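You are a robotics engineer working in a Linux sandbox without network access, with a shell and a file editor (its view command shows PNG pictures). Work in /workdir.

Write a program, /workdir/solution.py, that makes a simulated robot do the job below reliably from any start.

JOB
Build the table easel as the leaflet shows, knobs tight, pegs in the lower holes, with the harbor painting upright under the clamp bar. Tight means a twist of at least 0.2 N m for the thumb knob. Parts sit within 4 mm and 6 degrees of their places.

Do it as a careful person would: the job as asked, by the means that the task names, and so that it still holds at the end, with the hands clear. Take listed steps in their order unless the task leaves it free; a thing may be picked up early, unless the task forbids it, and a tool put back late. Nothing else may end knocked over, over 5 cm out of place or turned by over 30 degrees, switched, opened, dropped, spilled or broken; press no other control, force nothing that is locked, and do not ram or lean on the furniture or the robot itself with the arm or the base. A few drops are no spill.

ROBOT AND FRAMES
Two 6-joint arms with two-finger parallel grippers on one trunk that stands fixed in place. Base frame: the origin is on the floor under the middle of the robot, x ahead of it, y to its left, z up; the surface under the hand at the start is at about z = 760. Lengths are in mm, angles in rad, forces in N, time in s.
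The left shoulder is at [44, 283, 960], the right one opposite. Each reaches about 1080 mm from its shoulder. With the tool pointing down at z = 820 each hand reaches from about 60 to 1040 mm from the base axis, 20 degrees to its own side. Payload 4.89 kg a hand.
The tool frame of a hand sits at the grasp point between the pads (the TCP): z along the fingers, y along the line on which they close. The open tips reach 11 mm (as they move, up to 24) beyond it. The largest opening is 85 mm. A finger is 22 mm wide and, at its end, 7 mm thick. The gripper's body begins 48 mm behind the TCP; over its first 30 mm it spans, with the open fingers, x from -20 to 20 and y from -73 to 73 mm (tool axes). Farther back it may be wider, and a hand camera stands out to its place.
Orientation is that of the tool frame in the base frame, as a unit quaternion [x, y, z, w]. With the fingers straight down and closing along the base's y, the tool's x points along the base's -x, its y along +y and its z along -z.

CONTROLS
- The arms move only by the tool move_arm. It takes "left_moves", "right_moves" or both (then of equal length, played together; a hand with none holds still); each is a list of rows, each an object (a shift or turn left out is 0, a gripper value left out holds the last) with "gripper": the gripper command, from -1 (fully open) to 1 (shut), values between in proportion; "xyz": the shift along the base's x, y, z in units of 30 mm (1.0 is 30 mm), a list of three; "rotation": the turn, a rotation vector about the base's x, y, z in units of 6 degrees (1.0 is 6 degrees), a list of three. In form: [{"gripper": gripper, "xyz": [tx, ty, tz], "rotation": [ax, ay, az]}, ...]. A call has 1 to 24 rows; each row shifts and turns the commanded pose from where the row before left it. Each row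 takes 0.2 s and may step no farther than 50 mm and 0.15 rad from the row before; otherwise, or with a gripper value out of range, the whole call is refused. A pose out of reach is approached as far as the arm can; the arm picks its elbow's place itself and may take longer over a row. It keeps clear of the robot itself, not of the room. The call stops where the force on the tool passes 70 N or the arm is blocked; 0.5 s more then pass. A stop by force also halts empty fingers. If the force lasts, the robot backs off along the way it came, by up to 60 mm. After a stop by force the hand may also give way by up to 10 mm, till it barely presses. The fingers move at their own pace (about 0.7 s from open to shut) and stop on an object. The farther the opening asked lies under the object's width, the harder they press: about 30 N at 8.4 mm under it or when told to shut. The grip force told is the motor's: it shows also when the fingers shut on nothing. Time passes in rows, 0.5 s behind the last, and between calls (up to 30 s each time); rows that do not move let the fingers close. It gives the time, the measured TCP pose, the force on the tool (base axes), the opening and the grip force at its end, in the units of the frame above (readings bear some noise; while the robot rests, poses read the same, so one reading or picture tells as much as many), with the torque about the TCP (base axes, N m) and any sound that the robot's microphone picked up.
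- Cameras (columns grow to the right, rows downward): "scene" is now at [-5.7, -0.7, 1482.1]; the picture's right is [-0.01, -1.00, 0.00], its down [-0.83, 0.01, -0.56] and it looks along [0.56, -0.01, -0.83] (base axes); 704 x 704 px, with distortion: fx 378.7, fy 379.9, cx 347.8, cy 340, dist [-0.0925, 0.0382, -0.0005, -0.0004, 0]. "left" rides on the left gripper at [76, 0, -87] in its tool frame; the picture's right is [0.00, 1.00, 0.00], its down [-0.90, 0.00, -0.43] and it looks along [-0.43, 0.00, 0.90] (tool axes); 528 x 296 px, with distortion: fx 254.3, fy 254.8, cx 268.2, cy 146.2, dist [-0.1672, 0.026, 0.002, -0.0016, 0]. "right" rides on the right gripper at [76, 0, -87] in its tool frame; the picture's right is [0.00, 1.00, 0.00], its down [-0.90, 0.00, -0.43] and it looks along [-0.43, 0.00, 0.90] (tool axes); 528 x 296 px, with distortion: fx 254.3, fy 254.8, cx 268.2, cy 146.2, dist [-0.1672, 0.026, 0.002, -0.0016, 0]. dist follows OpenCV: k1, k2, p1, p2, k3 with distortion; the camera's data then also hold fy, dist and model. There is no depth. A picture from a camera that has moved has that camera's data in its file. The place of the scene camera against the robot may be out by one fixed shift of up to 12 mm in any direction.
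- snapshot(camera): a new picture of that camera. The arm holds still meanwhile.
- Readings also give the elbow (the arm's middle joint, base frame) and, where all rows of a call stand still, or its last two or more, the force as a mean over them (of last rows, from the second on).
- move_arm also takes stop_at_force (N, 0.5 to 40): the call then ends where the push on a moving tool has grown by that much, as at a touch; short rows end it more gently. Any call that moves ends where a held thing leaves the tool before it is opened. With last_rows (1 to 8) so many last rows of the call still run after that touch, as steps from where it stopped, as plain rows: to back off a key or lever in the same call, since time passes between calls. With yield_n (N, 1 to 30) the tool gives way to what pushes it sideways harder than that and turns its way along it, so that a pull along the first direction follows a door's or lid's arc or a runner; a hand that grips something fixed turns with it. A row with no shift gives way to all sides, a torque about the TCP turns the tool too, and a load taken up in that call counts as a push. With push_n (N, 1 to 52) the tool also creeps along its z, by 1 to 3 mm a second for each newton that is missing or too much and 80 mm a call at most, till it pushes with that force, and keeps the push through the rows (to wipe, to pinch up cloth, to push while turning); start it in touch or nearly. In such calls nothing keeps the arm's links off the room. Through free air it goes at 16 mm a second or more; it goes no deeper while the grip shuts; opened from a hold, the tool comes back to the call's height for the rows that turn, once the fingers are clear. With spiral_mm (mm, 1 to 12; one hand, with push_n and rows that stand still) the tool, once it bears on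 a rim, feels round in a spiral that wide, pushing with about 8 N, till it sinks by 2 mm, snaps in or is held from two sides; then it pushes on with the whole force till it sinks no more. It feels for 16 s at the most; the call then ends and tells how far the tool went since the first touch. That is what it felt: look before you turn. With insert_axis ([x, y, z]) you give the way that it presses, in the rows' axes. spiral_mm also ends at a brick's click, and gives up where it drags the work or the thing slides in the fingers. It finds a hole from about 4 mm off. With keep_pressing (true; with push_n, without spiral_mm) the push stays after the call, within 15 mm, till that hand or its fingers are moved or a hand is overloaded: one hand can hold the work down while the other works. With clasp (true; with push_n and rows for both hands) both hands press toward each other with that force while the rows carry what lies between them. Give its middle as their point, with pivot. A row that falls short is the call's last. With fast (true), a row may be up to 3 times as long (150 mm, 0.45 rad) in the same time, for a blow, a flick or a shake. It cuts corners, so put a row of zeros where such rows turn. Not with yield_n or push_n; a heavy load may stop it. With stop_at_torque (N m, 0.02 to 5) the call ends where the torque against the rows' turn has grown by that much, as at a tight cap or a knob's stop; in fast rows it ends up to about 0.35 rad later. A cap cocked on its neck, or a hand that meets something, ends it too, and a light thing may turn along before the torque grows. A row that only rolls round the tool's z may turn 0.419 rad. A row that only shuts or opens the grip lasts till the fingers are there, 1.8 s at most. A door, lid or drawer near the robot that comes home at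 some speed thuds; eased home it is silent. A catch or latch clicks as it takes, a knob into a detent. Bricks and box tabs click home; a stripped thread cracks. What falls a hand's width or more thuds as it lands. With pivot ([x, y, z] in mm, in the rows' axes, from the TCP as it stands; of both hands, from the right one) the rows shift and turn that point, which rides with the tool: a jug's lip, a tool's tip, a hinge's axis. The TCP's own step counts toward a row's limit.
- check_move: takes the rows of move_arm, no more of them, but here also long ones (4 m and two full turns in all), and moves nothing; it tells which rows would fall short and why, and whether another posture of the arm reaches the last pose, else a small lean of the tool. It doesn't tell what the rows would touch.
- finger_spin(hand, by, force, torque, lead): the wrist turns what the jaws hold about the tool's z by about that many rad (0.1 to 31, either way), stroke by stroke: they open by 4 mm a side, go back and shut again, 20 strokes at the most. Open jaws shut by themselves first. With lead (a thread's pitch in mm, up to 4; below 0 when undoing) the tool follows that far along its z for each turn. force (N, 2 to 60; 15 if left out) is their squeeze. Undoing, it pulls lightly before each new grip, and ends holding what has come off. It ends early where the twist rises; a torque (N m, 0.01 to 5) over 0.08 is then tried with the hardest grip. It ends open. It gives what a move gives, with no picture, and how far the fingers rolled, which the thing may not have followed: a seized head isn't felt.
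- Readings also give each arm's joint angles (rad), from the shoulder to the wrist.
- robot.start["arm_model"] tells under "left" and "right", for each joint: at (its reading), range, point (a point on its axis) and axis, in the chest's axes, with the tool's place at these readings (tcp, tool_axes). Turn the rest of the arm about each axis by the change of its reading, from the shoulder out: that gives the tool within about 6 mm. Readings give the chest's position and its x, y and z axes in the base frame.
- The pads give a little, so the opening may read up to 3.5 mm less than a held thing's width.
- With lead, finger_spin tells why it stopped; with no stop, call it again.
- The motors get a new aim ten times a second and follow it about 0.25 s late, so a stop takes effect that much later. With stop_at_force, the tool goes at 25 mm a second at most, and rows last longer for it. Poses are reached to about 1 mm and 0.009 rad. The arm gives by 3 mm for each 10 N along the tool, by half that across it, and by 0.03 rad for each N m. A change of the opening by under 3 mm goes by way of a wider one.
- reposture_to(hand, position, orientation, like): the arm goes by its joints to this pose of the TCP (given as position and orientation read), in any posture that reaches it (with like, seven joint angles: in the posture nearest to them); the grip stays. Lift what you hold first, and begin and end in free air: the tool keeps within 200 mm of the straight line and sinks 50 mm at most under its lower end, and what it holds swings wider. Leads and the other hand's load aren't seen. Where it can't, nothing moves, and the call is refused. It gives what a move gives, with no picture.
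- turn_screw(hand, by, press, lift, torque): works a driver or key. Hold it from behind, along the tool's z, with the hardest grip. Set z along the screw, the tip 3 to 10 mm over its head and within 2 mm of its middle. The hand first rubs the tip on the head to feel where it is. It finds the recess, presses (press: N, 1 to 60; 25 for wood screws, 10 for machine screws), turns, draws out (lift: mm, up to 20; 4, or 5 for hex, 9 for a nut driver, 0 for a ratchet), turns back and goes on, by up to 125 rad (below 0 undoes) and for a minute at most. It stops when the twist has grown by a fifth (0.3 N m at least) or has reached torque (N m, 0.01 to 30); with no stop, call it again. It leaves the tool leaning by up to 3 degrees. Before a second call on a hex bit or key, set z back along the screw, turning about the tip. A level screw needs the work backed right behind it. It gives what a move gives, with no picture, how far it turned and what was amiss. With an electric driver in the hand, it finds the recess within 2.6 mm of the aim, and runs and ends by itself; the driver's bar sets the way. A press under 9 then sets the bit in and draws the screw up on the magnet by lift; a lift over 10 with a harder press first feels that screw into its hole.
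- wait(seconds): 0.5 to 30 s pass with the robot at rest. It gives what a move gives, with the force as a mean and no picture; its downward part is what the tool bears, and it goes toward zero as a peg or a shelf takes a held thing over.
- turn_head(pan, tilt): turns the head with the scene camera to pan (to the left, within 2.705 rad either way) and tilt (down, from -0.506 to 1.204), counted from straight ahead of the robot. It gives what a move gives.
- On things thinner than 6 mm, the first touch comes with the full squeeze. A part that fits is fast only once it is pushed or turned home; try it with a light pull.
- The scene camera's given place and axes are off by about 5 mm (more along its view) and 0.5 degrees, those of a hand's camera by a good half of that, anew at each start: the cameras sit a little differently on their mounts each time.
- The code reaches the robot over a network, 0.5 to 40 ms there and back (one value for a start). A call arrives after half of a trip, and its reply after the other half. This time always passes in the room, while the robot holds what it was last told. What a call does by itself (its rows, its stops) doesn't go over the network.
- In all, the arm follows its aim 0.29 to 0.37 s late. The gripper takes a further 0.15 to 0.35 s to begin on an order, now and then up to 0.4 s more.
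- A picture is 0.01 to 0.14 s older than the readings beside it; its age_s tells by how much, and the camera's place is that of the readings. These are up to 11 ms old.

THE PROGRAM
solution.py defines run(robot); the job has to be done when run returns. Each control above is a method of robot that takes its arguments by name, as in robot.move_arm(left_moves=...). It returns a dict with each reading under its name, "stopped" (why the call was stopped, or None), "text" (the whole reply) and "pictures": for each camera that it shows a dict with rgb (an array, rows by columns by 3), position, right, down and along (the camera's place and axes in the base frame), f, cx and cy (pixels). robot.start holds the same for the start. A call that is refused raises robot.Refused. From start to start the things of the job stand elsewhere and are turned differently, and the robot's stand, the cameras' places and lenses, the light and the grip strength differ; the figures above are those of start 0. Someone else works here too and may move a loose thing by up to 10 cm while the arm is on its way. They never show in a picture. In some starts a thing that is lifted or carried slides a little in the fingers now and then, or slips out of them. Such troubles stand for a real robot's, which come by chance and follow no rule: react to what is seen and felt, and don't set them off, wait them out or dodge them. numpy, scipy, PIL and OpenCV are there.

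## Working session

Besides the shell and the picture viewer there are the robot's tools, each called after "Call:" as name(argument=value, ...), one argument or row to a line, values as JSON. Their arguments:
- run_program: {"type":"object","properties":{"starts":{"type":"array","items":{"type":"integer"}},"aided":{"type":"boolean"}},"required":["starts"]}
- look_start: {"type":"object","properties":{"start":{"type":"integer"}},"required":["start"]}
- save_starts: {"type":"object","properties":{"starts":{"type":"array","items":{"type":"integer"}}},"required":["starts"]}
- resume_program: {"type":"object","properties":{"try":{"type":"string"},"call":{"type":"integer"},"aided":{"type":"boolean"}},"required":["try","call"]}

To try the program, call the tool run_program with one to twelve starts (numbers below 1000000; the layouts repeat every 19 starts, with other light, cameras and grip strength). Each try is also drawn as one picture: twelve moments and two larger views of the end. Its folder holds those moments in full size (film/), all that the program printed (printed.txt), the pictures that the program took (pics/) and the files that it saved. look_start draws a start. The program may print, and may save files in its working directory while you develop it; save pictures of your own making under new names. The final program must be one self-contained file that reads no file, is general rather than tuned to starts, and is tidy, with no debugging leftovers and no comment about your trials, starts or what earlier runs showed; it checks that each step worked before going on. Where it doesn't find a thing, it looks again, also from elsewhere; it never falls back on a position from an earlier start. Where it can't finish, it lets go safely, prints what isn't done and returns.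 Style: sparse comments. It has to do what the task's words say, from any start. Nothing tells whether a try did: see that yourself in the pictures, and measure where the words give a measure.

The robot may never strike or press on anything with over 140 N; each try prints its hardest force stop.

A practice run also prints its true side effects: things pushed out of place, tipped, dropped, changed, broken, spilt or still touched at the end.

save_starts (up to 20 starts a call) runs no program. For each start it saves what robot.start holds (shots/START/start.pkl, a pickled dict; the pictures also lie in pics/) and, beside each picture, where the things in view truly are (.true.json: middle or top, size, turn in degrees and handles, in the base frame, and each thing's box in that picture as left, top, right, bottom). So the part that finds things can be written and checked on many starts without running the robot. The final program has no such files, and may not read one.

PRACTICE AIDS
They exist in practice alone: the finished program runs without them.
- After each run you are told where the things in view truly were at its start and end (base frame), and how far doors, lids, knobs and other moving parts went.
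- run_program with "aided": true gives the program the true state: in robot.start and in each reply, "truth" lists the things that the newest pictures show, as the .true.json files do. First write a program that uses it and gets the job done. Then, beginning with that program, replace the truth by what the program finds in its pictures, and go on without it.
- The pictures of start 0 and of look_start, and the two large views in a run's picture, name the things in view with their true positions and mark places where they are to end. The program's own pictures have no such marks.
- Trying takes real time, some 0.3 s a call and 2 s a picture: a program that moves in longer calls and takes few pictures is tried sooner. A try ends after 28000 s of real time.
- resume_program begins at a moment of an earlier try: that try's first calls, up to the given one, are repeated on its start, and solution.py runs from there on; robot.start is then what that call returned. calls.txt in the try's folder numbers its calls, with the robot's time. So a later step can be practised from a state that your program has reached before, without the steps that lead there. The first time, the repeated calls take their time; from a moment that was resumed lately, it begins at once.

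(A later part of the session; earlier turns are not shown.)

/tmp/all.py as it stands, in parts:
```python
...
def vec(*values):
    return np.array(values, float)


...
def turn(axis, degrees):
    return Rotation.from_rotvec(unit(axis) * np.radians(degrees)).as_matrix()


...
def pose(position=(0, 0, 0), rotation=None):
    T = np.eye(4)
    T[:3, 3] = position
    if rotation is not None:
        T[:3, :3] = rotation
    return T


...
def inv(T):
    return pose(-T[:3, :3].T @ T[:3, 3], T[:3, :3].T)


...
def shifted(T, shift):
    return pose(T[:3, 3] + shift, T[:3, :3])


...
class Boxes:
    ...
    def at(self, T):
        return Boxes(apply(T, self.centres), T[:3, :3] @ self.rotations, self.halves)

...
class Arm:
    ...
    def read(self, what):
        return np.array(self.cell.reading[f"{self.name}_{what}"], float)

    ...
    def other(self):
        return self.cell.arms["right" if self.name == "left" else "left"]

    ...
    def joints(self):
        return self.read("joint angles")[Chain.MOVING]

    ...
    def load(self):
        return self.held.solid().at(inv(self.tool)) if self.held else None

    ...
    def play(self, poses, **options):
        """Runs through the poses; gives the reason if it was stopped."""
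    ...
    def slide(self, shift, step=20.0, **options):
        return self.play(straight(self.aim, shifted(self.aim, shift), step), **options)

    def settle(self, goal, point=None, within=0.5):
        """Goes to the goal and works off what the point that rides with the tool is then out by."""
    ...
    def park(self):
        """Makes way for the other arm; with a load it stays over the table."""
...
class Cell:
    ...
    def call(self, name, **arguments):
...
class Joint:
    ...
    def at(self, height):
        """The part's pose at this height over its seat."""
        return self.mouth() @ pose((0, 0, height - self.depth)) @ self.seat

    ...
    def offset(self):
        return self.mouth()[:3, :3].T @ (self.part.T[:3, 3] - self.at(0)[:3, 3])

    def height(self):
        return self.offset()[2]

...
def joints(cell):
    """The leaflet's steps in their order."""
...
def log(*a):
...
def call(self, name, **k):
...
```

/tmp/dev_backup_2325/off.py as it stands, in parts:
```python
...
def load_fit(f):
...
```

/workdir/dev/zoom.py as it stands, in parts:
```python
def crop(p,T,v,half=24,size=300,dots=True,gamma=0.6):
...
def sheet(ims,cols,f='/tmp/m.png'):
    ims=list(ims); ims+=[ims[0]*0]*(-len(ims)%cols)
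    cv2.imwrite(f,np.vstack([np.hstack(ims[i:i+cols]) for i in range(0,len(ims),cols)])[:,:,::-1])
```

```bash
cd /workdir; cat dev/x_dev.py dev/build.py dev/off.py dev/zoom.py dev/t_refit.py dev/dry.py dev/quick.py dev/fake.py
```

```text
import pickle, base64, time, traceback
np.set_printoptions(precision=2, suppress=True, linewidth=200)
COUNT = [0]
NOW = [0]
def log(*a):
    out = []
    for i, x in enumerate(a):
        if isinstance(x, Fit):
            D = inv(a[i + 1]) @ x.T
            draw(x, a[0])
            out.append("sup %.2f weak %.2f len %d d=%s r=%s" % (x.support, x.weakest, x.length, D[:3, 3].round(1), np.degrees(rotvec(D[:3, :3])).round(1)))
        elif isinstance(x, np.ndarray) and x.shape == (4, 4):
            if i == 0 or not isinstance(a[i - 1], Fit):
                out.append("%s r=%s" % (x[:3, 3].round(1), np.degrees(rotvec(x[:3, :3])).round(1)))
        elif isinstance(x, tuple):
            out.append(str(np.array(x)))
        elif isinstance(x, (float, np.floating)):
            out.append("%.2f" % x)
        else:
            out.append(str(x))
    print("[%d %ds]" % (COUNT[0], NOW[0]), *out, flush=True)
_Fit_init = Fit.__init__
def _init(self, part, start, views, *a, **k):
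    self.part, self.views, self.args = part, views, (start, a, k)
    _Fit_init(self, part, start, views, *a, **k)
Fit.__init__ = _init
DRAW, CELL = [True], [None]
def draw(fit, name):
    if not DRAW[0]:
        return
    P = CELL[0].parts
    if fit.part in P:
        pickle.dump(dict(part=P.index(fit.part), T=fit.T, args=fit.args, sums=[v.rgb.sum() for v in fit.views], views=[(v.given, vars(v.camera), vars(v.blockers), {P.index(p): vars(b) for p, b in v.things.items() if p in P}) for v in fit.views]),
                    open("fit_%04d_%s_%d.pkl" % (COUNT[0], name.replace(" ", ""), P.index(fit.part)), "wb"))
    ims = []
    for v in fit.views[:4]:
        im = np.clip(255 * (v.rgb / 255.) ** 0.8 * 1.15, 0, 255).astype(np.uint8)
        im = cv2.resize(im, None, fx=2, fy=2, interpolation=cv2.INTER_CUBIC)
        e = edge_evidence(fit.part, fit.T, v, 2.5)
        if e is not None:
            uv = (v.project(apply(fit.T, e[0])) + .5) * 2 - .5
            m = (e[4] * np.exp(-.5 * (e[3] / np.maximum(1, .6 / e[2])[:, None]) ** 2)).max(1)
            for p, k, r in zip(uv, m, e[5]):
                cv2.circle(im, tuple(int(t) for t in np.round(p * 16)), 20, ((0, 255, 0) if r else (0, 255, 255)) if k > .4 else ((255, 0, 255) if r else (0, 0, 255)), -1, cv2.LINE_AA, 4)
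        ims.append(im[::-1, ::-1])
    if ims and len({i.shape for i in ims}) == 1:
        ims += [ims[0] * 0] * (len(ims) == 3)
        im = np.hstack(ims) if len(ims) < 3 else np.vstack([np.hstack(ims[:2]), np.hstack(ims[2:])])
        cv2.imwrite("fit_%04d_%s_%d.jpg" % (COUNT[0], name.replace(" ", ""), P.index(fit.part) if fit.part in P else 99), im[:, :, ::-1], [cv2.IMWRITE_JPEG_QUALITY, 80])
_call = Cell.call
def call(self, name, **k):
    COUNT[0] += 1
    CELL[0] = self
    r = _call(self, name, **k)
    NOW[0] = r.get("time", NOW[0])
    if NOW[0] > LIMIT:
        raise RuntimeError("dev time limit")
    if r["stopped"] and "as much as was asked" not in r["stopped"] and name != "finger_spin":
        log("STOP", name, r["stopped"])
    if "heard" in r["text"] or "sound" in r["text"]:
        log("SOUND", [l for l in r["text"].split("\n") if "heard" in l or "sound" in l])
    return r
Cell.call = call
def checkpoint(cell, name):
    cell.call("wait", seconds=0.5)
    P = cell.parts
    state = dict(count=COUNT[0], reading={k: v for k, v in cell.reading.items() if k.startswith(("left_", "right_", "chest"))}, parts=[(p.T, p.placed, [P.index(c) for c in p.carried]) for p in P], leaflet=cell.leaflet.T,
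                 fixtures=vars(cell.fixtures), model=cell.robot.start["arm_model"],
                 arms={n: (vars(a.camera), P.index(a.held) if a.held else None, a.grip, a.held_width) for n, a in cell.arms.items()})
    pickle.dump(state, open("state_%04d.pkl" % COUNT[0], "wb"))
    log("== checkpoint", name)
def restore(cell):
    if not STATE:
        return False
    s, P = STATE, cell.parts
    COUNT[0] = s["count"]
    for p, (T, placed, carried) in zip(P, s["parts"]):
        p.T, p.placed, p.carried = T, placed, [P[i] for i in carried]
    cell.leaflet.T, cell.fixtures, cell.unknown = s["leaflet"], Boxes(**s["fixtures"]), Boxes()
    for n, (cam, held, grip, width) in s["arms"].items():
        a = cell.arms[n]
        vars(a.camera).update(cam)
        a.held, a.grip, a.held_width = None if held is None else P[held], grip, width
    return True
_measure = measure
SKIP = [True]
def measure(cell, joint):
    skip, SKIP[0] = SKIP[0] and any(a.held for a in cell.arms.values()), False
    if not skip:
        _measure(cell, joint)
_free_hands = free_hands
def free_hands(cell, **k):
    checkpoint(cell, "trouble")
    _free_hands(cell, **k)
_mount = mount
GO_ON = True
ATTEMPTS, LIMIT = 3, 3100
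def mount(cell, joint):
    try:
        _mount(cell, joint)
    except Trouble as e:
        if not GO_ON:
            raise
        log("GAVE UP", e)
_run = run
def run(robot):
    if STATE:
        robot.start["arm_model"] = STATE["model"]
    try:
        _run(robot)
    except Exception:
        print("\n".join(l for l in traceback.format_exc().split("\n") if "~~" not in l and "^^" not in l)[-900:])
    log("cpu", time.process_time())
    open("done.txt", "w").write("x")
    print(".\n" * TAIL)
import sys,glob,base64
src=''.join(open(f).read() for f in sorted(glob.glob('/workdir/dev/p[0-9]_*.py')))
state='None'
if len(sys.argv)>2:
    state='pickle.loads(base64.b64decode(%r))'%base64.b64encode(open('/workdir/runs/%s/state_%04d.pkl'%(sys.argv[1],int(sys.argv[2])),'rb').read())
extra=open(sys.argv[3]).read() if len(sys.argv)>3 else ''
open('/workdir/solution.py','w').write(src+extra+open('/workdir/dev/x_dev.py').read()+'\nTAIL = 0\nSTATE = '+state+'\n')
import sys,glob,pickle,time,types
sys.path.insert(0,'/workdir/dev')
src=''.join(open(f).read() for f in sorted(glob.glob('/workdir/dev/p[0-9]_*.py')))+open('/workdir/dev/x_dev.py').read()
open('/tmp/all.py','w').write(src)
exec(compile(src,'/tmp/all.py','exec'),globals())
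from fake import Fake
def load(run,call):
    global STATE
    STATE=pickle.load(open(f'/workdir/runs/{run}/state_{call:04d}.pkl','rb'))
    f=Fake(int(run.split('start')[1])%19,globals()); f.start['arm_model']=STATE['model']
    f.start.update(STATE.get('reading',{})); f.r=dict(f.start)
    c=Cell(f); restore(c); return c
DRAW[0]=False

import json,os
def picture(f):
    d=json.load(open(f[:-4]+'.json')); d['rgb']=cv2.imread(f)[:,:,::-1].copy(); return d
PARTS=[Part(n,s) for n,s in [('base',BASE),('rail',RAIL),('ledge',LEDGE),('post',POST),('post',POST),('top',TOP),('clamp',CLAMP),('painting',PAINTING),('peg',PEG),('peg',PEG),('knob',KNOB),('knob',KNOB)]]
def load_fit(f):
    d=pickle.load(open(f,'rb')); run=os.path.dirname(f); vs=[]
    idx={g[:-5]+'.png':np.array(json.load(open(g))['position']) for g in sorted(glob.glob(run+'/pics/*.json')) if 'true' not in g}
    last=''
    for given,cam,bl,th in d['views']:
        c=Camera(); vars(c).update(cam)
        cand=[g for g in idx if np.linalg.norm(idx[g]-given[:3,3])<1e-3]
        for g in cand:
            v=View(picture(g),c,Boxes(**bl),{PARTS[i]:Boxes(**b) for i,b in th.items()}); v.file=g; v.cam=g.split('_')[-1][:-4]
            v.cands=cand
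            if len(d['views'])>0 and 'sums' in d and abs(v.rgb.sum()-d['sums'][len(vs)])<1: break
        vs.append(v)
    p=PARTS[d['part']]; p.T=d['T']
    return p,vs,d['args']
def show(p,T,vs,f='/tmp/m.png',sc=2):
    ims=[]
    for v in vs:
        im=cv2.resize(np.clip(255*(v.rgb/255.)**0.8*1.15,0,255).astype(np.uint8),None,fx=sc,fy=sc,interpolation=cv2.INTER_CUBIC)
        e=edge_evidence(p,T,v,2.5)
        if e is not None:
            uv=(v.project(apply(T,e[0]))+.5)*sc-.5
            m=(e[4]*np.exp(-.5*(e[3]/np.maximum(1,.6/e[2])[:,None])**2)).max(1)
            for q,k,r in zip(uv,m,e[5]): cv2.circle(im,tuple(int(t) for t in np.round(q*16)),20,((0,255,0) if r else (0,255,255)) if k>.4 else ((255,0,255) if r else (0,0,255)),-1,cv2.LINE_AA,4)
        ims.append(im[::-1,::-1])
    ims+=[ims[0]*0]*(len(ims)%2)
    cv2.imwrite(f,np.vstack([np.hstack(ims[i:i+2]) for i in range(0,len(ims),2)])[:,:,::-1])
def crop(p,T,v,half=24,size=300,dots=True,gamma=0.6):
    c=v.project(apply(T,p.shape.middle)); d=np.linalg.norm(v.eye-apply(T,p.shape.middle)); h=half*v.K[0,0]/d; k=size/(2*h)
    M=np.array([[k,0,-k*(c[0]-h)],[0,k,-k*(c[1]-h)]])
    im=cv2.warpAffine(np.clip(255*(v.rgb/255.)**gamma*1.1,0,255).astype(np.uint8),M,(size,size),flags=cv2.INTER_CUBIC)
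    e=edge_evidence(p,T,v,2.5) if dots else None
    if e is not None:
        uv=v.project(apply(T,e[0]))@M[:,:2].T+M[:,2]
        m=(e[4]*np.exp(-.5*(e[3]/np.maximum(1,.6/e[2])[:,None])**2)).max(1)
        for q,kk,r in zip(uv,m,e[5]): cv2.circle(im,tuple(int(t) for t in np.round(q*16)),18,((0,255,0) if r else (0,255,255)) if kk>.4 else ((255,0,255) if r else (0,0,255)),-1,cv2.LINE_AA,4)
    return im[::-1,::-1]
def sheet(ims,cols,f='/tmp/m.png'):
    ims=list(ims); ims+=[ims[0]*0]*(-len(ims)%cols)
    cv2.imwrite(f,np.vstack([np.hstack(ims[i:i+cols]) for i in range(0,len(ims),cols)])[:,:,::-1])
exec(open('/workdir/dev/off.py').read())
for f in sorted(sum((glob.glob(a) for a in sys.argv[1:]),[])):
    p,vs,(start,a,k)=load_fit(f); fit=Fit(p,start,vs,*a,**k); D=inv(p.T)@fit.T
    print(os.path.basename(f)[4:-4],p.name,'%.2f %.2f %d'%(fit.support,fit.weakest,fit.length),D[:3,3].round(1))
exec(open('/workdir/dev/off.py').read())
W=pickle.load(open('/workdir/dev/worlds.pkl','rb'))
class Fit:
    good,refuted,merit=True,False,1
    def __init__(s,part,start,*a,**k): s.T=start
def identify(part,*a): return Fit(part,part.T)
_log=log
def log(*a):
    if a[0] in VERBOSE: _log(*a)
VERBOSE=('plan',) if 'v' in sys.argv else ()
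def checkpoint(*a): pass
def snap(c,*arms):
    c.robot.rows+=3+3*len(arms)
    return [types.SimpleNamespace(eye=(a.tool@MOUNT)[:3,3]) for a in arms]
Cell.snap=snap
_pinch=pinch
def pinch(arm,part,grasp): arm.want=grasp.width; return _pinch(arm,part,grasp)
def scoop(arm,part,grasp):
    arm.glide(part.T@grasp.scoop); arm.open_to(4); arm.slide(75*Z); arm.held,arm.held_width,arm.grip=part,4,inv(grasp.T); return True
def shut(a): a.open_to(a.want); return a.want
Arm.shut=shut
def drive(j,a): a.slide(-j.mouth()[:3,2]*j.height(),3.); return True
def right_way_up(T,v): return T
def touch_stud(j,a): return True
def screw(c,j,a):
    a.other.park(); drive(j,a); a.held=None; a.open_to(40); a.slide(40*Z); return True
_slide=Arm.slide
def slide(a,shift,*x,**k):
    if np.allclose(shift,-54*Z): shift=-45*Z; print('   set down',a.held.name,a.held.middle.round())
    return _slide(a,shift,*x,**k)
Arm.slide=slide
_tta=Arm.travel_to_any
def tta(a,goals):
    t=time.time(); r=_tta(a,goals)
    if not r or time.time()-t>8: print('   travel',a.name,r,len(goals),round(time.time()-t),traceback.extract_stack()[-2].name,traceback.extract_stack()[-3].name)
    return r
Arm.travel_to_any=tta
_ho=hand_over
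def hand_over(c,g,*a):
    r=_ho(c,g,*a); print('   handover',r.held.name,r.held.middle.round()); return r
STATE=None; GO_ON=False
def world(n):
    f=Fake(n,globals()); c=Cell(f); w=W[n]
    for p,T in zip(c.parts,w): p.T=T
    c.leaflet.T=w[-1]; c.unknown=Boxes()
    B=sorted([level(T,BOARD,TABLE) for T in w[12:14]],key=lambda T:np.linalg.norm(T[:3,3]-c.painting.middle))
    for T,r in zip(B,(KNOB_BOARD_RESTS,POST_BOARD_RESTS)): c.fixtures+=(BOARD.solid+r).at(T)
    for a in c.arms.values(): a.park()
    return c
if __name__=='__main__':
  for n in [int(x) for x in sys.argv[1:] if x.isdigit()] or W:
    c=world(n); t=time.time(); COUNT[0]=0
    try:
        for j in joints(c):
            if j.part is c.posts[0]: face_front(c)
            mount(c,j)
        review(c,joints(c))
        for a in c.arms.values(): a.park()
        print(n,'ok rows',c.robot.rows,'calls',COUNT[0],'cpu',round(time.time()-t),flush=True)
    except Exception:
        print(n,'FAILED at',j.part.name,traceback.format_exc()[-500:],flush=True)
__name__='quick'
exec(open('/workdir/dev/dry.py').read())
def upto(n,k):
    c=world(n); J=joints(c)
    for j in J[:k]:
        if j.part is c.posts[0]: turn_base(c)
        j.part.T=j.at(0); j.part.placed=True; j.owner.carried.append(j.part)
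    if J[k].part is c.posts[0]: turn_base(c)
    return c,J[k]
def turn_base(c):
    base, home = c.base, apply(c.leaflet.T, (0, -165, 0))
    rotations = [turn(Z, yaw) @ c.leaflet.T[:3, :3] for yaw in (0, -10, 10)]
    if angle_of(base.T[:3, :3].T @ rotations[0]) < 25 and np.linalg.norm(base.middle - home) < 90: return
    base.move(next(free_places(c, base, rotations, home, 8)))
def why(c,arm,tool,width,without):
    q=arm.chain.solve(tool)
    if q is None: return 'no ik'
    obs={'table':box((380, 1500), (-1000, 1000), (TABLE - 100, TABLE)),'fix':c.fixtures,'leaf':LEAFLET.solid.grown(4).at(c.leaflet.T),
      'behind':box((-900, 900), (55, 700), (0, 28)).at(c.leaflet.T),'far':box((-900, 900), (190, 700), (0, 400)).at(c.leaflet.T)}
    for i,p in enumerate(c.known(without)): obs[p.name+str(i)]=p.shape.solid.at(p.T)
    up,fo,w1,w2=arm.links(q); out=['margin %.2f'%arm.chain.margin(q),'self %.0f'%HOUSING.at(tool).distance(fo+up)]
    for n,b,lim in (('pads',pads(round(width)).at(tool),2),('link',linkage(round(width)).at(tool),6),('hous',HOUSING.at(tool),6),('fore',fo,16),('w1',w1,16),('w2',w2,16)):
        for k,o in obs.items():
            d=b.distance(o)
            if d<lim: out.append('%s-%s %.1f'%(n,k,d))
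    return ' | '.join(out)
import pickle,numpy as np,sys,copy
from scipy.spatial.transform import Rotation
class Fake:
    class Refused(Exception): pass
    def __init__(s,n,ns):
        s.start=pickle.load(open(f'/workdir/shots/{n}/start.pkl','rb')); s.r=dict(s.start); s.ns=ns; s.rows=0
        s.ch={h:ns['Chain'](s.start['arm_model'][h],np.array(s.start['chest position'])) for h in('left','right')}
    def move_arm(s,left_moves=None,right_moves=None,**k):
        s.r=dict(s.r)
        for h,rows in(('left',left_moves),('right',right_moves)):
            for row in rows or []:
                s.rows+=1
                d=np.array(row.get('xyz',[0,0,0]))*30; w=np.radians(np.array(row.get('rotation',[0,0,0]))*6)
                assert np.linalg.norm(d)<=50 and np.linalg.norm(w)<=.15
                p=np.array(s.r[h+'_position'])+d; R=Rotation.from_rotvec(w)*Rotation.from_quat(s.r[h+'_orientation'])
                s.r[h+'_position']=p; s.r[h+'_orientation']=R.as_quat()
                q=s.ch[h].solve(s.ns['pose'](p,R.as_matrix())); s.r[h+'_joint angles']=np.insert(q,2,0)
                if 'gripper' in row: s.r[h+'_width']=max(0,42.5-43.2*row['gripper'])
        return s.r
    def __getattr__(s,n): return lambda **k: s.r
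if __name__=='__main__':
    ns={}; exec(open('/workdir/solution.py').read(),ns); f=Fake(int(sys.argv[1]),ns); ns['run'](f); print(f.rows)
```

```bash
cd /workdir; python -c "
import pickle
s=pickle.load(open('shots/0/start.pkl','rb')); print(s['arm_model']['left']['range'])"; for s in 20 22 32 35; do tail -2 runs/013_start$s/printed.txt; done; grep -n "checkpoint" runs/013_start20/printed.txt | cut -c1-70 | tr '\n' ';'; echo; sed -n '/checkpoint knob/,$p' runs/013_start35/printed.txt | head -48 | cut -c1-190; cat dev/e_drive.py
```

```text
[[-2.96706, 2.96706], [-1.65806, 1.95477], [0.0, 0.0], [0.03491, 2.86234], [-1.15192, 4.76475], [-2.96706, 2.96706], [-3.05433, 3.05433]]
[900 1967s] cpu 283.98

[597 1603s] cpu 422.59

[945 2080s] cpu 419.94

[1190 2580s] cpu 453.59

15:[49 129s] == checkpoint socket rail;24:[82 187s] == checkpoint lifted socket rail;31:[94 207s] == checkpoint aligned socket rail;36:[110 226s] == checkpoint knob;45:[147 295s] == checkpoint lifted knob;55:[163 319s] == checkpoint aligned knob;62:[183 431s] == checkpoint trouble;73:[204 556s] == checkpoint knob;82:[242 625s] == checkpoint lifted knob;89:[254 646s] == checkpoint aligned knob;98:[268 822s] == checkpoint post;105:[295 868s] == checkpoint lifted base;116:[340 958s] == checkpoint lifted post;123:[354 985s] == checkpoint aligned post;129:[374 1012s] == checkpoint post;139:[409 1088s] == checkpoint lifted post;146:[421 1110s] == checkpoint aligned post;156:[462 1170s] == checkpoint peg;166:[497 1235s] == checkpoint lifted peg;173:[508 1253s] == checkpoint aligned peg;178:[524 1273s] == checkpoint peg;188:[558 1339s] == checkpoint lifted peg;195:[572 1361s] == checkpoint aligned peg;201:[590 1382s] == checkpoint ledge;212:[624 1451s] == checkpoint lifted ledge;221:[636 1472s] == checkpoint aligned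 ledge;226:[654 1505s] == checkpoint painting;239:[691 1578s] == checkpoint lifted painting;260:[745 1677s] == checkpoint aligned painting;265:[760 1694s] == checkpoint clamp bar;276:[796 1770s] == checkpoint lifted clamp bar;285:[808 1791s] == checkpoint aligned clamp bar;290:[824 1813s] == checkpoint top rail;301:[858 1886s] == checkpoint lifted top rail;310:[873 1914s] == checkpoint aligned top rail;315:[888 1932s] == checkpoint end;328:[899 1963s] == checkpoint trouble;
[110 229s] == checkpoint knob
[118 247s] track base sup 0.65 weak 0.62 len 1754 d=[ 1.2  0.1 -0.1] r=[ 0.  0. -0.]
[128 272s] track knob sup 0.42 weak 0.30 len 501 d=[ 0.2 -2.1  0.3] r=[-5.9 -0.1 -0.1]
[128 272s] rival knob sup 0.51 weak 0.46 len 555 d=[ 0.9 -5.8  1.2] r=[-22.9  -1.1  12.7] 58.09 118.15
[128 272s] plan knob left 1.22 0.00 14.00 [ 0.  0. 33.] r=[  0. 180.   0.]
[133 289s] last look knob sup 0.41 weak 0.38 len 138 d=[-0.  -0.6  0.1] r=[0.1 0.  0. ]
[137 293s] last look knob sup 0.31 weak 0.26 len 169 d=[-0.2 -0.5 -0. ] r=[ 0. -0.  0.]
[139 297s] descent None [1.56 0.16]
[143 302s] shut 27.50 26 [-0.3  0.9  0.5]
[146 306s] == checkpoint lifted knob
[154 322s] grip knob sup 0.41 weak 0.34 len 283 d=[-0.7 -0.2  1.4] r=[0.1 0.1 0. ]
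[154 322s] still base sup 0.64 weak 0.51 len 1589 d=[-0.6 -0.4  0.1] r=[-0.  0. -0.]
[154 322s] align 1.26 [ 0.72  0.18 44.18] 0.35
[158 326s] grip knob sup 0.42 weak 0.36 len 278 d=[-0.7 -0.5 -0.4] r=[-3.2  5.4 -0. ]
[158 326s] still base sup 0.63 weak 0.55 len 1534 d=[0.1 0.  0.1] r=[0. 0. 0.]
[158 326s] align 1.05 [-0.95 -0.62  8.27] 6.45
[162 329s] grip knob sup 0.35 weak 0.29 len 264 d=[-0.5  0.1  0.5] r=[ 0.1 -0.1  0. ]
[162 329s] still base sup 0.62 weak 0.56 len 1631 d=[0.2 0.3 0.3] r=[ 0. -0.  0.]
[162 329s] align 0.46 [ 0.   -0.71  4.46] 0.43
[163 331s] == checkpoint aligned knob
[170 344s] touch stopped [ 0.61 -0.33  6.26] [0.4 0.7 0.4]
[171 363s] spin the grip shut on nothing : 1.745
s [747.3 117.7 838.1] 14.06
[175 366s] seat knob sup 0.32 weak 0.25 len 168 d=[1.1 2.2 5.9] r=[-0. -0. -0.]
[183 382s] track base sup 0.70 weak 0.67 len 1852 d=[ 0.2 -0.5 -0.6] r=[ 0.   0.1 -0. ]
[183 382s] seat knob sup 0.07 weak 0.05 len 264 d=[-1.1  0.7 -0.9] r=[-0.  0. -0.]
[184 383s] == checkpoint trouble
[190 395s] track base sup 0.70 weak 0.67 len 1854 d=[ 0.9 -0.2 -0.4] r=[ 0. -0.  0.]
[203 415s] refind knob None [748.3 115.  764.5] r=[0. 0. 0.]
[203 415s] refind knob None [748.3 115.  764.5] r=[0. 0. 0.]
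[203 415s] refind knob sup 0.67 weak 0.60 len 398 d=[22.9  1.1 35.8] r=[ 40.8 -60.1 -64. ]
[215 455s] track knob sup 0.25 weak 0.24 len 537 d=[-0.3 -3.6  0.5] r=[-5.7  1.6  0.4]
[215 455s] rival knob sup 0.46 weak 0.41 len 461 d=[ -3.3 -13.9   8. ] r=[ 18.3  93.9 140.3] -30.67 73.79
[215 455s] plan knob left 1.80 0.00 14.00 [ 0.  0. 33.] r=[  0. 180.   0.]
[220 469s] last look knob sup 0.51 weak 0.41 len 127 d=[-0.5  0.1 -0.1] r=[-0.1 -0.   0. ]
[224 473s] last look knob sup 0.40 weak 0.31 len 169 d=[ 0.1 -0.1 -0. ] r=[-0.1  0.   0. ]
[229 480s] descent None [0.88 0.25]
[233 485s] shut 27.10 26 [ 0.  -0.7  0.5]
[236 489s] == checkpoint lifted knob
[243 501s] grip knob sup 0.43 weak 0.32 len 244 d=[-0.6 -0.4  0.5] r=[-0.7  1.5  0. ]
[243 501s] still base sup 0.64 weak 0.52 len 1573 d=[-1.2  0.1  0.4] r=[-0.  0. -0.]
[243 501s] align 0.80 [ 1.   -0.79 42.14] 1.45
[248 506s] grip knob sup 0.37 weak 0.29 len 240 d=[-0.5 -0.1 -0.3] r=[-0.1  0.4  0. ]
[248 506s] still base sup 0.62 weak 0.55 len 1553 d=[-0.1 -0.1  0.1] r=[0. 0. 0.]
[248 506s] align 0.63 [ 0.18 -0.38  8.91] 0.43
[249 508s] == checkpoint aligned knob
[256 521s] touch stopped [-0.25 -0.47  5.21] [-0.6 -0.8 -0.1]
[257 586s] spin None : 17.628 [746.9 114.9 827.2] 2.81

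def drive(joint, arm):
    out = joint.mouth()[:3, 2]
    R = joint.mouth()[:3, :3]
    for _ in range(30):
        step = 5 if joint.height() < 35 else 20
        stopped = arm.slide(-out * step, 1.0 if step == 5 else 3.0, stop_at_force=joint.push)
        arm.cell.call("wait", seconds=0.6)
        log("step", stopped and "stopped", joint.offset(), R.T @ arm.read("contact_force"), R.T @ arm.read("ft_torque"), joint.tilt())
        if stopped or joint.height() < -8:
            break
_seated = seated
def seated(cell, joint):
    log("seated", _seated(cell, joint))
    return True
```

```bash
cd /workdir; cat > dev/e_knob.py <<'EOF'

def roll(arm, rad, **o):
    n = int(np.ceil(abs(rad) / 0.4))
    poses = [arm.aim @ pose(rotation=turn(Z, np.degrees(rad) * (i + 1) / n)) for i in range(n)]
    s = arm.play(poses, **o)
    return s
def touch_stud(joint, arm):
    cell = arm.cell
    arm.other.park()
    q0 = arm.joints[5]
    log("q", arm.joints)
    def state(name, s=None):
        log(name, s, joint.offset(), arm.read("contact_force"), arm.read("ft_torque"), arm.joints[5], arm.read("width"))
    for off, spiral in (((0, 0), 0), ((1, 0), 0), ((-1, 0), 0), ((0, 1), 0), ((0, -1), 0), ((2, 0), 0), ((-2, 0), 0), ((0, 2), 0), ((0, -2), 0), ((2.5, 0), 4), ((0, -2.5), 4)):
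        R = joint.mouth()[:3, :3]
        arm.settle(shifted(joint.at(joint.depth + 3), R @ vec(*off, 0)) @ inv(arm.grip), joint.mouth()[:3, 3], 0.4)
        log("---- trial", off, spiral)
        s = arm.slide(-Z * (joint.height() + 1), 0.7, stop_at_force=2.0)
        state("touch", s and "stopped")
        if spiral:
            r = cell.call("move_arm", **{arm.name + "_moves": [{}] * 2}, push_n=5.0, spiral_mm=float(spiral))
            arm.aim = arm.tool
            state("spiral", r["stopped"])
            print([l for l in r["text"].split("\n") if "spiral" in l or "felt" in l or "touch" in l])
        s = roll(arm, 2.4, push_n=4.0)
        arm.aim = arm.tool
        state("rolled", s)
        s = arm.slide(5 * Z, 0.7, stop_at_force=3.0)
        state("pull", s and "stopped")
        s2 = roll(arm, -2.4)
        state("back", s2)
        if s:
            s = arm.slide(5 * Z, 0.7, stop_at_force=3.0)
            state("pull again", s and "stopped")
            if s:
                roll(arm, -2.0)
                s = arm.slide(5 * Z, 0.7, stop_at_force=3.0)
                state("pull third", s and "stopped")
                if s:
                    raise RuntimeError("stuck")
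                arm.slide(4 * Z)
                roll(arm, 2.0)
    raise RuntimeError("end")
EOF
python dev/build.py 013_start35 163 dev/e_knob.py
```

```text
(no output)
```

Call:
resume_program(
  try="013_start35",
  call=163,
)

```text
start 35: the program ran to its end; ended at 533 s after 110 calls; force stops 0; side effects: easel knob1 is still touched; picture: runs/014_start35/film.png
truly, at the start (base frame, mm): easel base middle [749.0, 11.0, 779.0], turned -89.0 degrees; socket rail middle [816.0, 300.0, 796.0], turned -90.0 degrees; easel post middle [601.0, 302.0, 772.0], turned 87.0 degrees; stop peg middle [671.0, -364.0, 775.0], turned -90.0 degrees; easel post middle [690.0, 300.0, 783.0], turned -90.0 degrees; stop peg middle [671.0, -414.0, 775.0], turned -90.0 degrees; easel ledge middle [750.0, 300.0, 787.0], turned -90.0 degrees; harbor painting middle [786.0, -250.0, 782.0], turned -90.0 degrees; clamp bar middle [647.0, -258.0, 775.0], turned -21.0 degrees; top rail middle [809.0, -475.0, 772.0], turned 12.0 degrees; thumb knob middle [583.0, -350.0, 773.0], turned -87.0 degrees; thumb knob middle [617.0, -114.0, 770.0], turned 27.0 degrees; easel knob board middle [728.0, -300.0, 770.0], turned -90.0 degrees; easel post board middle [728.0, 300.0, 768.0], turned -90.0 degrees
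truly, at the end (base frame, mm): easel base middle [748.0, 8.0, 779.0], turned -88.0 degrees; socket rail middle [749.0, 8.0, 808.0], turned -88.0 degrees; easel post middle [601.0, 302.0, 772.0], turned 87.0 degrees; stop peg middle [671.0, -364.0, 775.0], turned -90.0 degrees; easel post middle [690.0, 300.0, 783.0], turned -90.0 degrees; stop peg middle [671.0, -414.0, 775.0], turned -90.0 degrees; easel ledge middle [750.0, 300.0, 787.0], turned -90.0 degrees; harbor painting middle [786.0, -250.0, 782.0], turned -90.0 degrees; clamp bar middle [647.0, -258.0, 775.0], turned -21.0 degrees; top rail middle [809.0, -475.0, 772.0], turned 12.0 degrees; thumb knob middle [583.0, -350.0, 773.0], turned -87.0 degrees; thumb knob middle [745.0, 113.0, 813.0], turned -127.0 degrees; easel post board middle [728.0, 300.0, 768.0], turned -90.0 degrees; easel leaflet middle [972.0, 0.0, 895.0], turned -90.0 degrees; easel knob board middle [728.0, -300.0, 770.0], turned -90.0 degrees
truly, parts that move: watercolour set lid turns from 0 (shut) to 184 (open) degrees: -0 at the start, -0 to -0 on the way, -0 at the end
1 476s] pull stopped [ 2.11 -0.55  6.85] [0.6 1.9 0.4] [-0.01 -0.05  0.02] -3.06 27.2
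[252 477s] back None [-0.03 -2.39  7.31] [ 0.2  0.4 -0.2] [ 0.   -0.03  0.  ] -0.66 26.7
[253 480s] pull again None [ 0.32 -2.62 11.42] [ 0.   0.4 -0.8] [-0.02 -0.02 -0.02] -0.66 26.7
[257 484s] ---- trial [2.5 0. ] 4
[258 486s] touch stopped [ 3.04 -0.52  7.84] [0.7 0.6 0.2] [-0.03 -0.01 -0.01] -0.81 26.7
[259 503s] spiral None [ 6.35 -2.49  5.89] [ 1.5 -3.7  4.6] [-0.19 -0.14  0.01] -0.81 26.4
['the left tool went since the first touch: [-2.5, -2.8, -1.8]']
[260 505s] rolled None [ 7.46 -0.69  4.64] [ 1.1 -2.7  3.3] [0.02 0.08 0.05] -3.06 27.5
[261 507s] pull stopped [ 7.29 -1.22  4.54] [-1.2  0.3  0. ] [ 0.06 -0.03 -0.02] -3.06 27.3
[262 509s] back None [ 4.67 -3.52  4.69] [ 0.8 -2.1 -0.1] [-0.06  0.04 -0.03] -0.66 26.8
[263 511s] pull again None [ 4.5  -2.65  9.9 ] [ 0.7 -0.2  0.4] [-0.02  0.   -0.02] -0.67 26.8
[267 516s] ---- trial [ 0.  -2.5] 4
[268 518s] touch stopped [ 0.81 -2.83  4.85] [-0.3  0.1  0.8] [-0.01  0.06 -0.03] -0.81 26.8
[269 526s] STOP move_arm stopped in row 2 (left hand): it sank and bears again, or is held from two sides; the commanded pose is now the measured one
[269 526s] spiral stopped in row 2 (left hand): it sank and bears again, or is held from two sides; the commanded pose is now the measured one [ 1.87 -4.17  3.65] [-0.2  0.8  1.3] [ 0.06 -0.04  0.02] -0.81 26.5
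['the left tool went since the first touch: [-2.0, -0.9, -1.0]']
[270 528s] rolled None [ 4.13 -0.91  2.81] [0.  5.2 2.6] [0.18 0.06 0.04] -3.06 27.2
[271 529s] pull stopped [ 4.15 -0.92  2.81] [ 0.8  2.4 -0.3] [ 0.25 -0.02  0.02] -3.06 27.2
[272 531s] back None [ 2.   -3.77  2.15] [0.9 0.  1.6] [ 0.05 -0.04  0.02] -0.67 26.9
[273 533s] pull again None [ 1.77 -3.12  6.24] [-0.4 -0.5  0.4] [0.01 0.   0.01] -0.67 26.4
Traceback (most recent call last):
  File "solution.py", line 2293, in run
    _run(robot)
  File "solution.py", line 2131, in run
    mount(cell, joint)
  File "solution.py", line 2283, in mount
    _mount(cell, joint)
  File "solution.py", line 2030, in mount
    if attempt_joint(cell, joint):
  File "solution.py", line 2020, in attempt_joint
    felt = attach(cell, joint, cell.holder(part) or fetch(cell, part, joint.path()))
  File "solution.py", line 1970, in attach
    if aligned and (touch_stud if joint.part.shape is KNOB else enter)(joint, arm):
  File "solution.py", line 2181, in touch_stud
    raise RuntimeError("end")
RuntimeError: end

[273 533s] cpu 7.29
```

```bash
cd /workdir; sed -n '1,75p' runs/014_start35/printed.txt | cut -c1-170 | grep -v "still\|STOP"
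```

```text
[164 330s] == checkpoint knob
[173 348s] grip knob sup 0.34 weak 0.27 len 282 d=[-0.1  0.8 -1.3] r=[ 1.4 -1.7 -0. ]
[173 348s] align 0.61 [ 1.16  0.65 42.4 ] 0.20
[177 352s] grip knob sup 0.35 weak 0.26 len 298 d=[ 1.   1.1 -1.3] r=[ 3.7 -5.9  0. ]
[177 352s] align 0.32 [-0.47 -0.41  9.13] 0.40
[178 354s] == checkpoint aligned knob
[180 360s] q [ 0.21  0.73  1.39  2.19  1.5  -0.81]
[182 362s] ---- trial [0 0] 0
[183 364s] touch stopped [-0.47  0.56  7.74] [ 0.4  0.7 -0.3] [ 0.03 -0.02  0.02] -0.82 27.5
[184 366s] rolled None [1.99 3.36 7.62] [-0.5 -0.8  2. ] [-0.03  0.02 -0.02] -3.06 27.5
[185 368s] pull None [ 2.09  3.66 11.02] [0.  0.4 0.4] [0.01 0.02 0.  ] -3.06 27.5
[186 370s] back None [-0.07  0.81 10.55] [ 0.9 -0.1  0.3] [-0.02  0.02 -0.01] -0.66 27.5
[190 375s] ---- trial [1 0] 0
[191 377s] touch stopped [ 1.3  -0.78  7.74] [0.  1.  1.1] [ 0.01  0.02 -0.02] -0.81 27.5
[192 379s] rolled None [4.51 2.95 7.5 ] [-1.7  2.5  4.2] [ 0.09  0.07 -0.02] -3.06 27.5
[193 382s] pull None [ 3.79  3.02 11.52] [ 1.  -0.3 -0.1] [-0.01  0.   -0.01] -3.06 26.7
[194 385s] back None [ 1.68  0.07 11.43] [-0.7  0.2  0.1] [ 0.    0.04 -0.01] -0.67 26.7
[198 389s] ---- trial [-1  0] 0
[199 391s] touch stopped [-0.43  0.49  7.44] [ 1.3  0.3 -0.3] [ 0.01 -0.03 -0.01] -0.81 26.7
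[200 393s] rolled None [1.62 2.88 7.49] [-1.3  0.3  4.3] [ 0.01  0.05 -0.01] -3.06 26.7
[201 396s] pull None [ 1.53  3.78 11.39] [ 0.4  0.  -0.4] [-0.01  0.01 -0.01] -3.06 26.7
[202 398s] back None [-0.67  0.78 10.52] [-0.1  0.  -0.1] [-0.02  0.    0.  ] -0.67 26.7
[206 402s] ---- trial [0 1] 0
[207 404s] touch stopped [-0.44  1.18  7.44] [ 0.  -0.2  0.5] [-0.01  0.   -0.02] -0.81 26.7
[208 406s] rolled None [2.75 3.99 7.8 ] [-1.1  2.   4.7] [ 0.05  0.07 -0.03] -3.06 26.7
[209 409s] pull None [ 1.74  4.52 10.5 ] [ 0.2  0.  -0.7] [0.03 0.   0.  ] -3.06 26.7
[210 412s] back None [-0.61  1.84 10.13] [0.3 0.  0.7] [-0.01 -0.01  0.04] -0.67 26.7
[213 416s] ---- trial [ 0 -1] 0
[214 417s] touch stopped [-1.25 -1.32  7.43] [0.3 0.7 0.2] [0.   0.01 0.02] -0.81 26.7
[215 419s] rolled None [1.68 1.66 6.55] [1.1 3.6 0.8] [ 0.24 -0.01  0.01] -3.06 27.0
[216 420s] pull stopped [1.67 1.64 6.55] [-0.7  0.7  0.2] [ 0.19 -0.02  0.  ] -3.06 27.0
[217 422s] back None [-0.39 -1.27  6.83] [-0.8  0.5  0.3] [-0.01 -0.01 -0.33] -0.67 26.7
[218 424s] pull again stopped [-0.39 -1.25  7.32] [ 0.2  0.3 -0.7] [0.02 0.04 0.  ] -0.66 26.7
[220 428s] pull third None [ 2.96 -0.84 12.01] [-0.9  0.2  0.1] [ 0.   -0.02  0.02] 1.33 26.7
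[226 435s] ---- trial [2 0] 0
[227 437s] touch stopped [ 2.45 -0.04  8.35] [-0.4 -0.4  0.8] [ 0.   -0.03  0.02] -0.82 26.7
[228 439s] rolled None [4.63 2.41 8.62] [-1.   0.   4.1] [-0.02  0.05  0.01] -3.06 26.7
[229 441s] pull None [ 3.74  3.43 11.72] [ 0.1  0.2 -0.5] [0.02 0.04 0.03] -3.06 26.7
[230 443s] back None [ 1.58 -0.36 11.94] [-0.3  0.   0.4] [ 0.02  0.02 -0.04] -0.67 26.7
[234 447s] ---- trial [-2  0] 0
[235 449s] touch stopped [-1.36  0.35  7.73] [0.6 0.5 0.5] [-0.01  0.01  0.01] -0.81 26.7
[236 451s] rolled None [1.82 2.72 8.26] [-1.9 -0.3  3.8] [0.01 0.08 0.03] -3.06 26.7
[237 454s] pull None [ 2.27  2.85 10.76] [-0.2  0.2 -0.3] [ 0.    0.02 -0.02] -3.06 26.7
[238 456s] back None [-0.64  0.01 10.52] [ 1.1  0.8 -1. ] [-0.03  0.    0.  ] -0.67 26.7
[240 458s] ---- trial [0 2] 0
[241 460s] touch stopped [0.05 1.69 7.93] [-0.4  0.3  0.4] [ 0.   -0.02  0.01] -0.81 26.7
[242 462s] rolled None [2.95 3.96 8.67] [-0.6  0.7  4.5] [ 0.01  0.03 -0.01] -3.06 26.7
[243 464s] pull None [ 2.89  3.7  11.37] [-0.8 -0.1 -0.6] [ 0.01  0.02 -0.01] -3.06 26.7
[244 466s] back None [ 0.76  0.81 11.33] [-0.1  0.  -0.5] [ 0.   -0.03  0.02] -0.66 26.7
[248 471s] ---- trial [ 0 -2] 0
[249 472s] touch stopped [ 0.03 -2.81  8.24] [-0.7  0.4  0.1] [0.   0.04 0.01] -0.81 26.2
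[250 474s] rolled None [ 1.76 -0.85  6.86] [-3.1  3.4  2.5] [0.19 0.04 0.01] -3.06 27.2
[251 476s] pull stopped [ 2.11 -0.55  6.85] [0.6 1.9 0.4] [-0.01 -0.05  0.02] -3.06 27.2
[252 477s] back None [-0.03 -2.39  7.31] [ 0.2  0.4 -0.2] [ 0.   -0.03  0.  ] -0.66 26.7
[253 480s] pull again None [ 0.32 -2.62 11.42] [ 0.   0.4 -0.8] [-0.02 -0.02 -0.02] -0.66 26.7
[257 484s] ---- trial [2.5 0. ] 4
[258 486s] touch stopped [ 3.04 -0.52  7.84] [0.7 0.6 0.2] [-0.03 -0.01 -0.01] -0.81 26.7
[259 503s] spiral None [ 6.35 -2.49  5.89] [ 1.5 -3.7  4.6] [-0.19 -0.14  0.01] -0.81 26.4
['the left tool went since the first touch: [-2.5, -2.8, -1.8]']
[260 505s] rolled None [ 7.46 -0.69  4.64] [ 1.1 -2.7  3.3] [0.02 0.08 0.05] -3.06 27.5
[261 507s] pull stopped [ 7.29 -1.22  4.54] [-1.2  0.3  0. ] [ 0.06 -0.03 -0.02] -3.06 27.3
[262 509s] back None [ 4.67 -3.52  4.69] [ 0.8 -2.1 -0.1] [-0.06  0.04 -0.03] -0.66 26.8
[263 511s] pull again None [ 4.5  -2.65  9.9 ] [ 0.7 -0.2  0.4] [-0.02  0.   -0.02] -0.67 26.8
[267 516s] ---- trial [ 0.  -2.5] 4
[268 518s] touch stopped [ 0.81 -2.83  4.85] [-0.3  0.1  0.8] [-0.01  0.06 -0.03] -0.81 26.8
[269 526s] spiral stopped in row 2 (left hand): it sank and bears again, or is held from two sides; the commanded pose is now the measured one [ 1.87 -4.17  3.65] [-0.2  
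['the left tool went since the first touch: [-2.0, -0.9, -1.0]']
[270 528s] rolled None [ 4.13 -0.91  2.81] [0.  5.2 2.6] [0.18 0.06 0.04] -3.06 27.2
[271 529s] pull stopped [ 4.15 -0.92  2.81] [ 0.8  2.4 -0.3] [ 0.25 -0.02  0.02] -3.06 27.2
[272 531s] back None [ 2.   -3.77  2.15] [0.9 0.  1.6] [ 0.05 -0.04  0.02] -0.67 26.9
[273 533s] pull again None [ 1.77 -3.12  6.24] [-0.4 -0.5  0.4] [0.01 0.   0.01] -0.67 26.4
Traceback (most recent call last):
```

```bash
cd /workdir; grep -h -A1 "spin\|touch" runs/013_start{20,22,32,35}/printed.txt | grep "spin\|touch\|^s " | cut -c1-200; grep -h "grip knob" runs/013_start{20,22,32,35}/printed.txt | cut -c1-100; grep -h "shut .* 26 " runs/013_start*/printed.txt; sed -n 55,62p runs/013_start20/printed.txt | cut -c1-200
```

```text
[169 329s] touch stopped [-0.01 -0.09  7.21] [-0.8  0.  -0.9]
[170 406s] spin the grip shut on nothing : 17.401 [614.7  43.  841.4] 16.91
[198 516s] spin None : 18.5
[199 552s] spin the twist at the wrist rose to the torque asked for : 4.555
s [606.   35.6 824.9] 0.22
[260 658s] touch stopped [0.29 0.08 4.95] [ 0.1 -0.8 -0.2]
[261 722s] spin None : 18.5
[262 783s] spin None : 15.708 [814.6  30.4 825.9] 1.95
[263 818s] spin the twist at the wrist rose to the torque asked for : 4.102
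s [814.3  30.  825.9] 1.95
[180 355s] touch stopped [-0.52 -0.12  6.65] [1.2 0.8 0.5]
[181 422s] spin None : 18.85
s [667.5 117.7 828.2] 4.05
[182 485s] spin None : 15.708 [668.1 117.9 826.6] 2.45
[183 531s] spin the twist at the wrist rose to the torque asked for : 6.685
s [668.  118.2 826.2] 2.05
[242 631s] touch stopped [ 0.79 -1.1   5.23] [-1.7 -0.6 -1.1]
[243 697s] spin None : 19.024 [665.5 -94.2 828.2] 4.33
[244 763s] spin None : 15.708 [664.8 -95.2 827. ] 3.13
[245 798s] spin the twist at the wrist rose to the torque asked for : 3.159
s [664.3 -95.1 826.6] 2.73
[298 723s] touch stopped [ 0.73 -0.17  4.97] [-1.6 -0.8 -0.5]
[299 790s] spin None : 17.628 [736.  -14.1 826. ] 1.67
[300 856s] spin None : 15.708 [735.8 -14.1 821.9] -2.43
[301 894s] spin the twist at the wrist rose to the torque asked for : 4.852
s [736.4 -14.1 820.4] -3.93
[170 344s] touch stopped [ 0.61 -0.33  6.26] [0.4 0.7 0.4]
[171 363s] spin the grip shut on nothing : 1.745
s [747.3 117.7 838.1] 14.06
[256 521s] touch stopped [-0.25 -0.47  5.21] [-0.6 -0.8 -0.1]
[257 586s] spin None : 17.628 [746.9 114.9 827.2] 2.81
[258 649s] spin None : 15.708 [748.2 114.4 825. ] 0.61
[259 687s] spin the twist at the wrist rose to the torque asked for : 4.957
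s [747.6 114.6 824.6] 0.21
[348 862s] touch stopped [-0.36 -0.15 10.6 ] [-0.2 -0.2  0.7]
[349 883s] spin the grip shut on nothing : 2.094
s [749.1 -90.6 828.5] 7.20
[153 309s] grip knob sup 0.38 weak 0.31 len 213 d=[-1.2 -1.5 -0.7] r=[-1.9  3.2  0. ]
[158 313s] grip knob sup 0.37 weak 0.32 len 197 d=[-1.5 -1.1  0.5] r=[-4.   6.8  0. ]
[162 317s] grip knob sup 0.29 weak 0.22 len 189 d=[-2.4 -1.1  3.4] r=[ 3.8 -6.5  0. ]
[248 640s] grip knob sup 0.41 weak 0.30 len 245 d=[ 0.2 -1.  -0.6] r=[ 1.4 -2.3 -0. ]
[253 644s] grip knob sup 0.34 weak 0.26 len 242 d=[0.8 0.4 0.2] r=[ 0.8 -1.4 -0. ]
[168 337s] grip knob sup 0.38 weak 0.31 len 221 d=[ 1.2 -0.7 -0.1] r=[-1.  -1.7 -0. ]
[173 342s] grip knob sup 0.36 weak 0.31 len 198 d=[ 3.6 -2.   5.5] r=[2.3 4.  0. ]
[231 614s] grip knob sup 0.35 weak 0.34 len 264 d=[ 2.7 -1.2  0.1] r=[-4.2 -7.7  0. ]
[235 618s] grip knob sup 0.33 weak 0.32 len 253 d=[ 1.2 -0.7  0.3] r=[-1.1 -2.  -0. ]
[264 658s] grip knob sup 0.46 weak 0.38 len 400 d=[ 0.8 -0.2  0.3] r=[ 0.3 -2.2  0. ]
[269 667s] grip knob sup 0.43 weak 0.36 len 411 d=[ 0.6  0.  -1.3] r=[-0.1  0.9 -0. ]
[287 706s] grip knob sup 0.42 weak 0.34 len 236 d=[-0.8 -0.4  0.3] r=[-1.2  2.3  0. ]
[291 710s] grip knob sup 0.36 weak 0.33 len 262 d=[4.4 2.9 3.1] r=[-0.7  1.3 -0. ]
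[154 322s] grip knob sup 0.41 weak 0.34 len 283 d=[-0.7 -0.2  1.4] r=[0.1 0.1 0. ]
[158 326s] grip knob sup 0.42 weak 0.36 len 278 d=[-0.7 -0.5 -0.4] r=[-3.2  5.4 -0. ]
[162 329s] grip knob sup 0.35 weak 0.29 len 264 d=[-0.5  0.1  0.5] r=[ 0.1 -0.1  0. ]
[243 501s] grip knob sup 0.43 weak 0.32 len 244 d=[-0.6 -0.4  0.5] r=[-0.7  1.5  0. ]
[248 506s] grip knob sup 0.37 weak 0.29 len 240 d=[-0.5 -0.1 -0.3] r=[-0.1  0.4  0. ]
[311 791s] grip knob sup 0.53 weak 0.43 len 465 d=[ 1.8  0.1 -0. ] r=[-0.3 -3.3 -0. ]
[316 800s] grip knob sup 0.49 weak 0.36 len 432 d=[-0.4  0.1  0.2] r=[-0.3 -0.5  0.1]
[336 845s] grip knob sup 0.40 weak 0.38 len 250 d=[4.1 2.  3. ] r=[-0.  -0.2  0. ]
[341 849s] grip knob sup 0.37 weak 0.36 len 223 d=[-0.1 -0.1  0.9] r=[ 0. -0. -0.]
[144 292s] shut 27.10 26 [-0.2  0.3  0.4]
[197 452s] shut 26.70 26 [-0.5 -2.7  0.8]
[239 621s] shut 26.90 26 [-0.3  0.2 -0.2]
[158 315s] shut 26.50 26 [-0.5 -0.4  0.5]
[222 597s] shut 27.00 26 [-0.3 -0.3  0.2]
[275 678s] shut 27.00 26 [2.  0.3 0. ]
[143 302s] shut 27.50 26 [-0.3  0.9  0.5]
[233 485s] shut 27.10 26 [ 0.  -0.7  0.5]
[324 813s] shut 27.10 26 [ 0.1 -1.4  0.1]
[163 319s] == checkpoint aligned knob
[169 329s] touch stopped [-0.01 -0.09  7.21] [-0.8  0.  -0.9]
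[170 406s] spin the grip shut on nothing : 17.401 [614.7  43.  841.4] 16.91
[174 408s] seat knob sup 0.23 weak 0.15 len 143 d=[-0.1  2.5  4.4] r=[-0.  0.  0.]
[182 430s] track base sup 0.68 weak 0.62 len 1564 d=[ 2.7  1.7 -0.2] r=[-0.  -0.   1.8]
[182 430s] seat knob sup 0.48 weak 0.46 len 267 d=[-0.   0.4  2.5] r=[-0.  0.  0.]
[182 430s] result [-0.02  0.44  2.47] 0.02
[183 431s] == checkpoint trouble
```

```bash
cd /workdir; cat > /tmp/k.py <<'EOF'
exec(open('/workdir/dev/off.py').read()); exec(open('/workdir/dev/zoom.py').read())
ims=[]
for f in ['013_start35/fit_0128_track_11','013_start35/fit_0158_grip_11','013_start32/fit_0291_grip_*','013_start22/fit_0173_grip_*']:
    f=glob.glob('/workdir/runs/'+f+'.pkl')[0]
    p,vs,args=load_fit(f)
    for v in vs[:2]:
        ims+= [crop(p,p.T,v,26,300,False),crop(p,p.T,v,26,300,True)]
sheet(ims,4)
EOF
OMP_NUM_THREADS=1 python /tmp/k.py; ls runs/013_start35/fit_01[2-6]*pkl
```

```text
runs/013_start35/fit_0128_rival_11.pkl
runs/013_start35/fit_0128_track_11.pkl
runs/013_start35/fit_0133_lastlook_11.pkl
runs/013_start35/fit_0137_lastlook_11.pkl
runs/013_start35/fit_0154_grip_11.pkl
runs/013_start35/fit_0154_still_0.pkl
runs/013_start35/fit_0158_grip_11.pkl
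runs/013_start35/fit_0158_still_0.pkl
runs/013_start35/fit_0162_grip_11.pkl
runs/013_start35/fit_0162_still_0.pkl
```

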